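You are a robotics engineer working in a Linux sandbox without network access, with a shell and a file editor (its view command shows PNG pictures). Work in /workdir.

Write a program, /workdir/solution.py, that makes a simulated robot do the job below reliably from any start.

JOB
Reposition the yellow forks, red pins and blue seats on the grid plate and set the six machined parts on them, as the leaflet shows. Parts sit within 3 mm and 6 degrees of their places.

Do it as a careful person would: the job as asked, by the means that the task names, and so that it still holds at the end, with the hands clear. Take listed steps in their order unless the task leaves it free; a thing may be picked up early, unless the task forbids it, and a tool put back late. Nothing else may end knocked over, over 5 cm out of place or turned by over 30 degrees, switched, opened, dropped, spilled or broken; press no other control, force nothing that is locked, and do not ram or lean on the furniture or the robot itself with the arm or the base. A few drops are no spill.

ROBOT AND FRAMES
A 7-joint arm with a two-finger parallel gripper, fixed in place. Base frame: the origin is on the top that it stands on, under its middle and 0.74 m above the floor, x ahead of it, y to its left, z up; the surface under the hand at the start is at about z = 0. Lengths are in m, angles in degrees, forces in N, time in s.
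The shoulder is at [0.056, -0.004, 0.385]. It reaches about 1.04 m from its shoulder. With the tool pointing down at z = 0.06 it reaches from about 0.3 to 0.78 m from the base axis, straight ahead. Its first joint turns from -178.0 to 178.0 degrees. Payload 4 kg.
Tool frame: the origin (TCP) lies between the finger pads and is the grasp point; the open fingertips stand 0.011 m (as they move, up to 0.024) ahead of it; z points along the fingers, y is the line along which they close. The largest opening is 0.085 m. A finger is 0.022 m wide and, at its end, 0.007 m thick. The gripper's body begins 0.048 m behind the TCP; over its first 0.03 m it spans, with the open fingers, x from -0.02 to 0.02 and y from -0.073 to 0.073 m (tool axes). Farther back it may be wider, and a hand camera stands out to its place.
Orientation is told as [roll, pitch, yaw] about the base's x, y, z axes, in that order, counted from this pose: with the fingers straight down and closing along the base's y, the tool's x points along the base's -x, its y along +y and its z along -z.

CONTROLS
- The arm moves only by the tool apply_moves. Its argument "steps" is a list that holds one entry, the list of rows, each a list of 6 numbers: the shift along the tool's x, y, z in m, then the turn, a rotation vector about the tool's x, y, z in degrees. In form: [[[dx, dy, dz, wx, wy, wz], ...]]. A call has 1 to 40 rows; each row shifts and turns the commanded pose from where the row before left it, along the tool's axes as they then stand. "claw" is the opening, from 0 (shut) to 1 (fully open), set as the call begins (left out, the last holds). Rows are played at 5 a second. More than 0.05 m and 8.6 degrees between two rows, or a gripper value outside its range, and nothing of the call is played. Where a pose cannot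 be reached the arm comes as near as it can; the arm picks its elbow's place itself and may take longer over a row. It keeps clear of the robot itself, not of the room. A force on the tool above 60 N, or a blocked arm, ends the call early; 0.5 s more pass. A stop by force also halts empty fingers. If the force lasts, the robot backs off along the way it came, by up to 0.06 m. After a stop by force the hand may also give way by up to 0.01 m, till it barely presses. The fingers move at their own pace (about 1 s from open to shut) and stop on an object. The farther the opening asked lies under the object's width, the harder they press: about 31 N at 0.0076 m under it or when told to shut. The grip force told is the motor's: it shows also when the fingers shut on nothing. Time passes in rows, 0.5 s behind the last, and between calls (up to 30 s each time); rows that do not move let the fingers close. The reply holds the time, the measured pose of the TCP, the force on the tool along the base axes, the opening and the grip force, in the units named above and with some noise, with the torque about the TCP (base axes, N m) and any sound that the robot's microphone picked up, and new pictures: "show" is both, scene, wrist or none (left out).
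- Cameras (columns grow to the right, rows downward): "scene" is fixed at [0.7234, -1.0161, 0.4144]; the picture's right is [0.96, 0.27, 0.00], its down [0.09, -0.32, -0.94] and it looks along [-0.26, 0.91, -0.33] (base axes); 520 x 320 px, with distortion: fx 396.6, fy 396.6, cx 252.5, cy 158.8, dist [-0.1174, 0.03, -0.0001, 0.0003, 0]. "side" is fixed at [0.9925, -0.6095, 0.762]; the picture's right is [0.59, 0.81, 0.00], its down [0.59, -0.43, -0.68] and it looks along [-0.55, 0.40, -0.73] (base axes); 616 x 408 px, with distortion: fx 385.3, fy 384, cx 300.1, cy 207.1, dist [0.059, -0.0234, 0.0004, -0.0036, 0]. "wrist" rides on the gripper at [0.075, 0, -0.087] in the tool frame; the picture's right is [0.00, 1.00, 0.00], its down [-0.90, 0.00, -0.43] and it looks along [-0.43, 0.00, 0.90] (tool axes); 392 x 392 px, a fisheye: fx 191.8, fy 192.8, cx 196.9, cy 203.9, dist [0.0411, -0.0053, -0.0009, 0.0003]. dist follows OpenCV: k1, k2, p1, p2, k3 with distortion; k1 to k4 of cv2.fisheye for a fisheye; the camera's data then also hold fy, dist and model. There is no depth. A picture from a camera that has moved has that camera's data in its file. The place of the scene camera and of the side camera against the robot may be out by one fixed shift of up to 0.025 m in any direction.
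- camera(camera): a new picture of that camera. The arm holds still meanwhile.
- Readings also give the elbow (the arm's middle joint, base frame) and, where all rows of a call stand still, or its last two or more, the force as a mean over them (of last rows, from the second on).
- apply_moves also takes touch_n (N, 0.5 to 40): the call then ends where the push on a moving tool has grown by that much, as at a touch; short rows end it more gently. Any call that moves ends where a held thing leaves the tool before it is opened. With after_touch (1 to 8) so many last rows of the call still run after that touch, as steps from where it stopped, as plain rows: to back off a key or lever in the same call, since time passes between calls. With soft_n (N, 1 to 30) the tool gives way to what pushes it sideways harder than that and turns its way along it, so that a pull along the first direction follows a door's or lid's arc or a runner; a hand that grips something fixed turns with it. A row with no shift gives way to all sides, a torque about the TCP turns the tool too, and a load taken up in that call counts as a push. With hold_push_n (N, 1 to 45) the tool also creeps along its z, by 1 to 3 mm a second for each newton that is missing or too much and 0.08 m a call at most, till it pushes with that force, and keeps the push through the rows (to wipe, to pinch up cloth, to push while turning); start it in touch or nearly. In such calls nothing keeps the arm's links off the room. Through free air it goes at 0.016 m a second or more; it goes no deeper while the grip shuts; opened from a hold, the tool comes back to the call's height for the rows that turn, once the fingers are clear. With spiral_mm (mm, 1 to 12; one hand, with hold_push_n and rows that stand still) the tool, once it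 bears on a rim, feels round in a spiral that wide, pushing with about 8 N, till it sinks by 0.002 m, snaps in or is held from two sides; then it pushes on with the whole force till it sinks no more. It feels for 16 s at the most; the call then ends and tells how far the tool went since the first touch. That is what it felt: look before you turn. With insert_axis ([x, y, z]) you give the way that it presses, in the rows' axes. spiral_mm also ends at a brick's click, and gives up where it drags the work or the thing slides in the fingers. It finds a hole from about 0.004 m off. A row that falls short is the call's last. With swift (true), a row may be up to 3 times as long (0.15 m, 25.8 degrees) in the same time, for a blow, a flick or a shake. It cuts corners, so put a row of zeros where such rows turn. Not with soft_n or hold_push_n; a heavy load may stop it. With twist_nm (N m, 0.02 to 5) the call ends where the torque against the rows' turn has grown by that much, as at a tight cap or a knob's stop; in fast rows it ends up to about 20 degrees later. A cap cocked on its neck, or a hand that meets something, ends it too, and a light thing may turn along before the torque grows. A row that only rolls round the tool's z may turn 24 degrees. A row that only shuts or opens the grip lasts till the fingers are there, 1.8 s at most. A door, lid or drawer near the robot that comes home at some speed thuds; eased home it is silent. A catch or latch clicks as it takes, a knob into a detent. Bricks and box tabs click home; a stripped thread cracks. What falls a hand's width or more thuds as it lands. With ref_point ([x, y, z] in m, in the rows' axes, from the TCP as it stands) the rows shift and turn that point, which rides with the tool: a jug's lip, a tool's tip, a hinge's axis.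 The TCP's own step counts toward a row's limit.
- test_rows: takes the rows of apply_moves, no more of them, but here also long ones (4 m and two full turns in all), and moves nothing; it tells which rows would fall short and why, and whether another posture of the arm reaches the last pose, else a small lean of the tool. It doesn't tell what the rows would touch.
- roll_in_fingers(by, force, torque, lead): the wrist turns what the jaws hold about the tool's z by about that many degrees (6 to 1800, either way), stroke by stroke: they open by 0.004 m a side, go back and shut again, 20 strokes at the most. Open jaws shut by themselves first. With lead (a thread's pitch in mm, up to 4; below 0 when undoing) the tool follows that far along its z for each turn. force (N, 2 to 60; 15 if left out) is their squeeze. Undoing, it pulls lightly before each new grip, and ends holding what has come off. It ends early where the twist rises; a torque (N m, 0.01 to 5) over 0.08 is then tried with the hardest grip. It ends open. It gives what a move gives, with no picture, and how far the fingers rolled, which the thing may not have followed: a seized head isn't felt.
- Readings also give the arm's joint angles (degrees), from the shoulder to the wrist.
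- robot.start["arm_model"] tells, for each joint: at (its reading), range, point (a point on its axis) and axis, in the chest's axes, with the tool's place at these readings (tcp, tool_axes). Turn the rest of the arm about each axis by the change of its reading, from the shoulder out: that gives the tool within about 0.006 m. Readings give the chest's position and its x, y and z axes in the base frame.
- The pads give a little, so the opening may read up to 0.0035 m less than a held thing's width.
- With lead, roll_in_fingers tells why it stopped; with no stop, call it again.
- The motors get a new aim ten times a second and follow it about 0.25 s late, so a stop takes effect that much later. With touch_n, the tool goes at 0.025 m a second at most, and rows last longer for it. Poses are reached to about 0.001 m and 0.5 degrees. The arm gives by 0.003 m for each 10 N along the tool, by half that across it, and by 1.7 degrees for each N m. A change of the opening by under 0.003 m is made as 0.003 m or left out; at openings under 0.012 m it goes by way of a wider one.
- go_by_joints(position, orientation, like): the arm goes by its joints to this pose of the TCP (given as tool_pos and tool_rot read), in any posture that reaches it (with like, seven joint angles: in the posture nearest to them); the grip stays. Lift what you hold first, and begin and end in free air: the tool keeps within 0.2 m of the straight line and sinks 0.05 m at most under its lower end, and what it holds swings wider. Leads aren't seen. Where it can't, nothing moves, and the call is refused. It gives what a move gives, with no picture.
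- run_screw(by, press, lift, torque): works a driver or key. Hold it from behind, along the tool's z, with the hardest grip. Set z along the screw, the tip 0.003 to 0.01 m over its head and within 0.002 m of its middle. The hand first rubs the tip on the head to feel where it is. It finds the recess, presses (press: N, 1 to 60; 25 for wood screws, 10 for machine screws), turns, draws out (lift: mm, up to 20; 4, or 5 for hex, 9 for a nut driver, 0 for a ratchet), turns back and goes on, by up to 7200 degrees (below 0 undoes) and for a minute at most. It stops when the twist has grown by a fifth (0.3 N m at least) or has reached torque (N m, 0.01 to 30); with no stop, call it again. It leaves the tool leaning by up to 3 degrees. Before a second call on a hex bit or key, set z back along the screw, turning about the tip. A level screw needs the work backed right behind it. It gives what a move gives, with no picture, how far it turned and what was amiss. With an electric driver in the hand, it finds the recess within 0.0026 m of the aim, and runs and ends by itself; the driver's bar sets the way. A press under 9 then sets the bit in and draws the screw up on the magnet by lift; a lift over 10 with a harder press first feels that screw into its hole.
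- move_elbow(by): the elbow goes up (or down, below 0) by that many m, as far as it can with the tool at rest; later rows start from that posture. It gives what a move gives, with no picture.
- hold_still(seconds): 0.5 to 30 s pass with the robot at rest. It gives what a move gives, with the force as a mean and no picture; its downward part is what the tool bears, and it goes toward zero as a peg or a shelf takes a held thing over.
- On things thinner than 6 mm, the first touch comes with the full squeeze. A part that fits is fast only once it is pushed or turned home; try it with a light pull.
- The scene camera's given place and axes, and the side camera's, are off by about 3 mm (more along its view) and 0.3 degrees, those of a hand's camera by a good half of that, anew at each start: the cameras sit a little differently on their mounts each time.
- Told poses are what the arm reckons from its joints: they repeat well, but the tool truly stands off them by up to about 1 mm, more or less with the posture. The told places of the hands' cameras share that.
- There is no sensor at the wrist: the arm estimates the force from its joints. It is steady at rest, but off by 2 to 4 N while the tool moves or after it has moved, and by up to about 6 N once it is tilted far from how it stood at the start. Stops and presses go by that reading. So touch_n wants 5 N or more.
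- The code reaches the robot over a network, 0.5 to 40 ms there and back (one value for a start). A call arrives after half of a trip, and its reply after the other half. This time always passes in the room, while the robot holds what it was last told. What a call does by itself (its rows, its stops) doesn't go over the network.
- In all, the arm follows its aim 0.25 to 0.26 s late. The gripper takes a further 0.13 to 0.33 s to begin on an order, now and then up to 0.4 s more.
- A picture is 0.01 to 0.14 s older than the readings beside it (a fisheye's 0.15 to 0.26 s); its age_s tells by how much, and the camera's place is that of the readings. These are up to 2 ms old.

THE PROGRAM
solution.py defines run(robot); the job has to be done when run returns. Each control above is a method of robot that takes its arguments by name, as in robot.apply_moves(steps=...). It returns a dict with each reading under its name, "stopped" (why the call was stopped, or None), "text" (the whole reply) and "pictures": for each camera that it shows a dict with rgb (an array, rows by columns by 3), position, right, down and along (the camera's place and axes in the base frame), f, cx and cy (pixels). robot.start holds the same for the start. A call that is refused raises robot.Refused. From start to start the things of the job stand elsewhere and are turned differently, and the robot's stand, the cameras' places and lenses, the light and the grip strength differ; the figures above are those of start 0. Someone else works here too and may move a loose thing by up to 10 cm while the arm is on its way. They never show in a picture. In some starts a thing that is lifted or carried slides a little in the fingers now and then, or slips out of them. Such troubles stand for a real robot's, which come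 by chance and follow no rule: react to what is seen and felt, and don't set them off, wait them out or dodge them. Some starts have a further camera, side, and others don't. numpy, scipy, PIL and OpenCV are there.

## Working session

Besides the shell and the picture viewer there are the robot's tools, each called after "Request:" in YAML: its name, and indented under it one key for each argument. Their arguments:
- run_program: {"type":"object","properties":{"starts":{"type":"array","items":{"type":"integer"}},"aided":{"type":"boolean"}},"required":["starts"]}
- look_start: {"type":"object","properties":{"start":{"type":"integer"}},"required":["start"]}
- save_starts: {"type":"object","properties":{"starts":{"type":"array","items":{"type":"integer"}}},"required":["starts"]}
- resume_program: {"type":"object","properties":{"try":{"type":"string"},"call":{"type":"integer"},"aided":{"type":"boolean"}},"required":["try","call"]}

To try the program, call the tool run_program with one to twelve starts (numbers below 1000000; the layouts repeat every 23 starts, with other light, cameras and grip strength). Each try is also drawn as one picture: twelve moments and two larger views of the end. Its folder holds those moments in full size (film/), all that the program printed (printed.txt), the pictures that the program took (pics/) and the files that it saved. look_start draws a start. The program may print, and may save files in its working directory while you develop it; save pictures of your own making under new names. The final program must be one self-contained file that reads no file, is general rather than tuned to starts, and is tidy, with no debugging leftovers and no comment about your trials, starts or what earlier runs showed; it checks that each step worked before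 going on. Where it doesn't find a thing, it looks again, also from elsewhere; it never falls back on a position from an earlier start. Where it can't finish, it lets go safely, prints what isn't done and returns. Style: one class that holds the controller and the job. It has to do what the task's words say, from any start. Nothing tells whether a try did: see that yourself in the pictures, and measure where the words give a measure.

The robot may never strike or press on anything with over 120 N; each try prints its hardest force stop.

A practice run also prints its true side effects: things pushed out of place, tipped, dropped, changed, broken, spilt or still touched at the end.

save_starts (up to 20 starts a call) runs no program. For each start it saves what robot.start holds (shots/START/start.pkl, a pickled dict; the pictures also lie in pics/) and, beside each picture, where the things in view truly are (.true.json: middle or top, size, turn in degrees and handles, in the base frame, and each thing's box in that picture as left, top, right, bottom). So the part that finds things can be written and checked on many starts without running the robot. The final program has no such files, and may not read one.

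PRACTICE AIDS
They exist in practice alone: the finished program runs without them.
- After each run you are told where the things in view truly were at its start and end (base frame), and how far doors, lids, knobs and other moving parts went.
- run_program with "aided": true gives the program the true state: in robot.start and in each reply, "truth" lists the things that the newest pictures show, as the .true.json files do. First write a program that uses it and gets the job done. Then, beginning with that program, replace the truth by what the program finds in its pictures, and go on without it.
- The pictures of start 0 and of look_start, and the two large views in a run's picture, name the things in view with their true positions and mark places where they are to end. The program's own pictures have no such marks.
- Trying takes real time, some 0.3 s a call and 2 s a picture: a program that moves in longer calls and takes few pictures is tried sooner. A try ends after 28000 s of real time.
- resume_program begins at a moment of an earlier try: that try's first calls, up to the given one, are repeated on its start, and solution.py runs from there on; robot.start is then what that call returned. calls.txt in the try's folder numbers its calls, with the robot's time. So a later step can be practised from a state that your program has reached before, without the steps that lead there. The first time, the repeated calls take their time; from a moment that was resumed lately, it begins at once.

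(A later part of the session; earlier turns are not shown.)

Request:
run_program:
  starts: [14]
  aided: true

```text
start 14: the program ran to its end; ended at 541 s after 370 calls; force stops 0; side effects: none; picture: runs/012_start14/film.png
truly, at the start (base frame, m): yellow fork middle [0.3, 0.301, 0.045], turned 180.0 degrees; yellow fork middle [0.3, 0.241, 0.045], turned 180.0 degrees; red locating pin middle [0.644, 0.045, 0.024], turned 18.0 degrees; red locating pin middle [0.45, 0.185, 0.031], turned 180.0 degrees; red locating pin middle [0.465, 0.39, 0.024], turned -93.0 degrees; red locating pin middle [0.091, 0.347, 0.024], turned 95.0 degrees; blue seat middle [0.584, 0.374, 0.019], turned 4.0 degrees; blue seat middle [0.728, 0.122, 0.018], turned -93.0 degrees; blue seat middle [0.406, 0.396, 0.018], turned -11.0 degrees; brass shaft middle [0.712, 0.286, 0.012], turned 100.0 degrees; pillow block middle [0.905, 0.307, 0.022], turned 157.0 degrees; black tie bar middle [0.886, 0.101, 0.008], turned -161.0 degrees; brass bush middle [0.208, 0.286, 0.02], turned 47.0 degrees; steel bush middle [0.143, 0.208, 0.02], turned 141.0 degrees; nylon bush middle [0.321, 0.428, 0.02], turned -99.0 degrees
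truly, at the end (base frame, m): yellow fork middle [0.514, 0.155, 0.045], turned -90.0 degrees; yellow fork middle [0.626, 0.155, 0.045], turned 90.0 degrees; red locating pin middle [0.57, 0.305, 0.031], turned 94.0 degrees; red locating pin middle [0.51, 0.305, 0.031], turned -136.0 degrees; red locating pin middle [0.179, 0.466, 0.012], turned 0.0 degrees; red locating pin middle [0.63, 0.305, 0.031], turned -174.0 degrees; blue seat middle [0.39, 0.125, 0.025], turned 158.0 degrees; blue seat middle [0.27, 0.125, 0.025], turned -150.0 degrees; blue seat middle [0.33, 0.185, 0.025], turned -101.0 degrees; brass shaft middle [0.712, 0.286, 0.012], turned 100.0 degrees; pillow block middle [0.601, 0.305, 0.058], turned 180.0 degrees; black tie bar middle [0.886, 0.101, 0.008], turned -161.0 degrees; brass bush middle [0.208, 0.286, 0.02], turned 47.0 degrees; steel bush middle [0.143, 0.208, 0.02], turned 141.0 degrees; nylon bush middle [0.321, 0.428, 0.02], turned -99.0 degrees; leaflet middle [0.358, -0.098, 0.133], turned 176.0 degrees
9] PICK seat [584.5 356.   17.6] tilt 27 w 38 skew 0 legs 1 -> ['E4'] tilt 68
[306 t426] REFUSED go_by_joints it found no way there; nothing moved
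[310 t440] grasp q 0.61 w 38.0 [-1.2  0.2 -1.5] [-0.9  0.2 -1.4] err [-0.6  0.6 -1.1] tilt 1/0
[312 t443] push True 3.2s [-0.6  0.4 -0.8] F [-0.2  1.9  6.7]
[316 t447] confirm seat q 0.83 moved 1.1 0.3 err [-0.6 -0.7 -0.9] tilt 0/0
[318 t453] confirm seat q 0.79 moved 1.5 0.7 err [ 0.7  0.  -0.2] tilt 0/0
[318 t453] PICK seat [406.7 395.9  -0. ] tilt 15 w 38 skew 0 legs 1 -> ['F3'] tilt 15
[324 t462] grasp q 0.71 w 38.0 [-0.1  0.2 -0.7] [-0.   0.8  0. ] err [-0.4 -0.6  0.7] tilt 1/1
[326 t466] push True 3.0s [-0.2  0.2 -0.6] F [-1.2 -1.5  4.9]
[330 t469] confirm seat q 0.85 moved 0.7 0.2 err [ 0.7 -0.3 -0.1] tilt 0/0
[332 t474] confirm seat q 0.82 moved 0.3 0.3 err [-0.3  0.  -0.3] tilt 0/0
[332 t474] PICK seat [727.5 122.   -0.2] tilt 15 w 38 skew 0 legs 1 -> ['G4'] tilt 15
[338 t481] REFUSED go_by_joints it found no way there; nothing moved
[339 t481] REFUSED go_by_joints it found no way there; nothing moved
[344 t496] grasp q 0.72 w 38.0 [-0.9  0.  -0.6] [ 0.1  0.2 -0. ] err [-0.9 -0.5  0.6] tilt 0/0
[346 t499] push True 2.9s [ 0.3 -0.3 -0.2] F [-0.6 -1.3  9.2]
[350 t502] confirm seat q 0.79 moved 0.9 1.6 err [-0.4 -0.4 -0.3] tilt 0/0
[352 t509] confirm pillow block q 0.34 moved 7.1 2.6 err [ 7.9  1.8 -5.6] tilt 2/0
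[352 t509] SEARCH ['pillow block']
[354 t515] searched; missing []
[356 t519] confirm pillow block q 0.73 moved 2.5 0.5 err [-0.7 -1.3 -2.1] tilt 1/0
[356 t519] PICK pillow block [904.1 306.   -2.1] tilt 52 w 32 skew 12 legs 1 -> ['A1', 'B1'] tilt 53
[364 t534] grasp q 0.74 w 31.9 [0.3 0.3 0.6] [-0.2  0.7 -0.1] err [-0.7 -0.8 -2.6] tilt 1/1
[366 t538] push True 3.3s [ 0.8 -0.  -1.2] F [-0.4 -1.1  3.8]
[370 t541] confirm pillow block q 0.58 moved 1.0 0.1 err [ 0.2  0.9 -2. ] tilt 0/0
Traceback (most recent call last):
  File "solution.py", line 1624, in run
    try: j.work()
         ~~~~~~^^
  File "solution.py", line 1579, in work
    self.do_step([make_place(*row) for row in step])
    ~~~~~~~~~~~~^^^^^^^^^^^^^^^^^^^^^^^^^^^^^^^^^^^^
  File "solution.py", line 1574, in do_step
    self.bring(spare[np.argmax(np.where(direct, costs, -1))], todo)
    ~~~~~~~~~~^^^^^^^^^^^^^^^^^^^^^^^^^^^^^^^^^^^^^^^^^^^^^^^^^^^^^
  File "solution.py", line 1554, in bring
    raise Trouble(f"no grip was found for the {thing.kind}")
<run_path>.Trouble: no grip was found for the tie bar
[370 t541] END real 627 cpu 85
```

```bash
cd /workdir && wc -l solution.py && head -64 runs/012_start14/printed.txt | cut -c1-170
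```

```text
1628 solution.py
[18 t53] confirm fork q 0.74 moved 2.1 0.2 err [ 1.5 -1.4 -1.4] tilt 0/0
[18 t53] PICK fork [301.4 245.6   5.9] tilt 15 w 68 skew 0 legs 1 -> ['A3', 'A4'] tilt 15
[26 t65] grasp q 0.65 w 67.9 [0.1 0.2 0.3] [-0.3 -4.3 -0.2] err [-0.4 -0.5  0.7] tilt 4/0
[28 t68] push True 3.2s [0.8 0.1 2.2] F [-2.6 -1.   8.1]
[32 t72] confirm fork q 0.82 moved 3.3 0.9 err [-0.1 -0.6 -0.3] tilt 1/0
[34 t76] confirm fork q 0.75 moved 1.6 0.8 err [-1.4  0.1 -1. ] tilt 0/0
[34 t76] PICK fork [298.7 307.1   6.2] tilt 7 w 14 skew 0 legs 1 -> ['C3', 'C4'] tilt 8
[40 t86] grasp q 0.82 w 13.9 [-0.1  0.4  0.3] [0.1 1.2 0.1] err [ 0.7 -2.1 -1.1] tilt 1/0
[42 t88] push True 3.0s [-0.9 -0.5  0.6] F [-5.2 -0.4  8. ]
[46 t92] confirm fork q 0.86 moved 0.9 0.4 err [ 0.8 -1.  -1.1] tilt 0/0
[48 t98] confirm pin q 0.75 moved 0.6 0.8 err [ 0.3 -1.  -0.7] tilt 0/0
[48 t98] PICK pin [ 91.2 346.1  -0.1] tilt 7 w 24 skew 0 legs 1 -> ['A1'] tilt 8
[56 t114] grasp q 0.72 w 24.1 [-0.7  0.4 -0.1] [ 0.4  0.9 -0.1] err [ 1.3  0.1 -0.1] tilt 1/0
[58 t117] push True 2.8s [ 0.2 -0.3 -0.4] F [-1.3  0.   3.7]
[62 t120] confirm pin q 0.71 moved 0.3 1.8 err [ 1.   0.7 -0.7] tilt 0/0
[64 t129] confirm pin q 0.78 moved 1.5 0.4 err [-0.4  1.5 -1. ] tilt 0/0
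[64 t129] PICK pin [643.7  46.4  -0.4] tilt 0 w 24 skew 0 legs 1 -> ['B1'] tilt 0
[72 t140] grasp q 0.79 w 24.1 [ 0.8  0.3 -0.6] [ 0.9  0.3 -0. ] err [-0.9 -0.8  0.4] tilt 1/1
[74 t144] push True 3.1s [0.9 0.6 1.9] F [ 1.2 -0.3  7.4]
[78 t147] confirm pin q 0.77 moved 0.1 0.3 err [-1.   0.1 -0.3] tilt 1/0
[80 t150] confirm pin q 0.81 moved 0.5 0.2 err [-0.5 -0.1  0.1] tilt 0/0
[80 t150] PICK pin [449.5 184.9   7.7] tilt 0 w 24 skew 0 legs 1 -> ['C1'] tilt 0
[86 t159] grasp q 0.69 w 24.1 [ 0.2  0.3 -0.1] [ 0.1 -0.4 -0. ] err [-0.3 -0.3  0.1] tilt 1/0
[88 t162] push True 2.8s [0.1 0.6 0.6] F [-3.2 -2.4  8.7]
[92 t165] confirm pin q 0.79 moved 0.8 0.3 err [-0.2  0.4  0.1] tilt 0/0
[94 t168] confirm pin q 0.00 moved 1.9 0.0 err [-44.6  83.2  -7.3] tilt 0/0
[94 t168] SEARCH ['pin']
[96 t171] searched; missing []
[98 t174] confirm pin q 0.68 moved 0.5 2.0 err [-0.3  0.1 -0.2] tilt 90/90
[98 t174] PICK pin [523.2 443.6  11.8] tilt 0 w 24 skew 0 legs 2 -> bench tilt 0
[104 t183] grasp q 0.65 w 24.1 [-0.9  0.2  1.6] [0.  1.7 0. ] err [-0.  -0.8 -1. ] tilt 88/90
[106 t186] push True 2.1s [-0.   0.4 -0.4] F [-1.8 -2.1  7.7]
[110 t189] confirm pin q 0.65 moved 7.5 0.4 err [-2.5 -0.  -1. ] tilt 90/90
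[114 t195] confirm pin q 0.70 moved 2.7 0.6 err [ 0.2 -0.6 -1.4] tilt 89/90
[114 t195] PICK pin [190.5 441.   10.4] tilt 1 w 24 skew 0 legs 2 -> bench tilt 0
[120 t202] grasp q 0.67 w 23.5 [ 0.5  0.4 -0.7] [0.  0.8 0. ] err [ 0.3 -0.7 -0.6] tilt 89/90
[122 t205] push True 2.1s [-0.3  0.6  0.1] F [-0.8 -2.4  8.4]
[126 t208] confirm pin q 0.69 moved 1.5 1.8 err [ 0.1 -0.  -0.7] tilt 90/90
[128 t212] confirm pin q 0.62 moved 0.6 2.5 err [ 0.2 -0.4 -1.2] tilt 90/90
[128 t212] PICK pin [180.8 441.2  10.7] tilt 0 w 24 skew 0 legs 2 -> bench tilt 0
[134 t220] grasp q 0.64 w 23.2 [-0.8  0.1 -0.2] [ 0.   0.7 -0.3] err [-0.  -1.1 -1.2] tilt 89/91
[136 t222] push True 2.1s [ 0.3  0.4 -0.9] F [-1.5  0.6  2.6]
[140 t225] confirm pin q 0.62 moved 0.9 1.3 err [ 0.  -0.3 -1.5] tilt 90/90
[142 t228] confirm pin q 0.67 moved 0.4 2.2 err [ 0.2 -0.2 -1.8] tilt 90/90
[142 t228] PICK pin [179.9 440.4  10.1] tilt 0 w 24 skew 0 legs 2 -> bench tilt 0
[148 t237] grasp q 0.66 w 23.2 [-0.8  0.3 -0.4] [-0.   0.7 -0.1] err [ 0.5 -1.1 -0.6] tilt 89/90
[150 t239] push True 2.1s [-0.6  0.8 -0.9] F [-1.7  0.4  5.2]
[154 t242] confirm pin q 0.63 moved 0.9 2.8 err [ 0.3 -0.9 -1.3] tilt 90/90
[156 t245] confirm pin q 0.59 moved 0.7 2.1 err [-0.3 -0.7 -1.6] tilt 90/90
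[156 t245] PICK pin [179.5 483.1  10.3] tilt 0 w 24 skew 0 legs 2 -> bench tilt 0
[162 t256] grasp q 0.63 w 23.2 [-1.   0.4  0.5] [0.  1.2 0.8] err [ 4.6  5.7 -1.8] tilt 91/90
[164 t258] push True 2.1s [ 1.   0.3 -1.3] F [-2.  -0.6  4.1]
[168 t261] confirm pin q 0.64 moved 0.3 2.7 err [ 4.8  5.  -1.7] tilt 90/90
[172 t266] confirm pin q 0.66 moved 0.3 1.4 err [ 1.2  1.  -1.8] tilt 90/90
[172 t266] PICK pin [193.4 477.   10.1] tilt 0 w 24 skew 0 legs 2 -> bench tilt 0
[178 t277] grasp q 0.67 w 23.2 [ 0.2  0.3 -0.8] [0.  1.7 0.1] err [ 0.4 -0.9 -0.2] tilt 88/90
[180 t279] push True 2.1s [ 0.3  1.6 -0.8] F [-0.5 -2.1  4.1]
[184 t282] confirm pin q 0.65 moved 0.6 0.9 err [-0.2 -0.5 -1.3] tilt 90/90
[188 t289] confirm pin q 0.70 moved 0.4 0.4 err [-0.2 -0.7 -1.6] tilt 90/90
[188 t289] PICK pin [180.5 441.9  10.4] tilt 0 w 24 skew 0 legs 2 -> bench tilt 0
[194 t297] grasp q 0.65 w 23.2 [-1.1  0.2 -0.6] [-0.   0.5 -0. ] err [ 0.8 -0.2 -1. ] tilt 89/90
[196 t299] push True 2.1s [ 0.2  0.1 -0.5] F [ 0.5 -1.2  6.3]
[200 t302] confirm pin q 0.59 moved 0.8 1.8 err [-0.2 -0.4 -1.2] tilt 90/90
[202 t306] confirm pin q 0.64 moved 0.6 1.5 err [ 0.1 -0.8 -1.5] tilt 90/90
```

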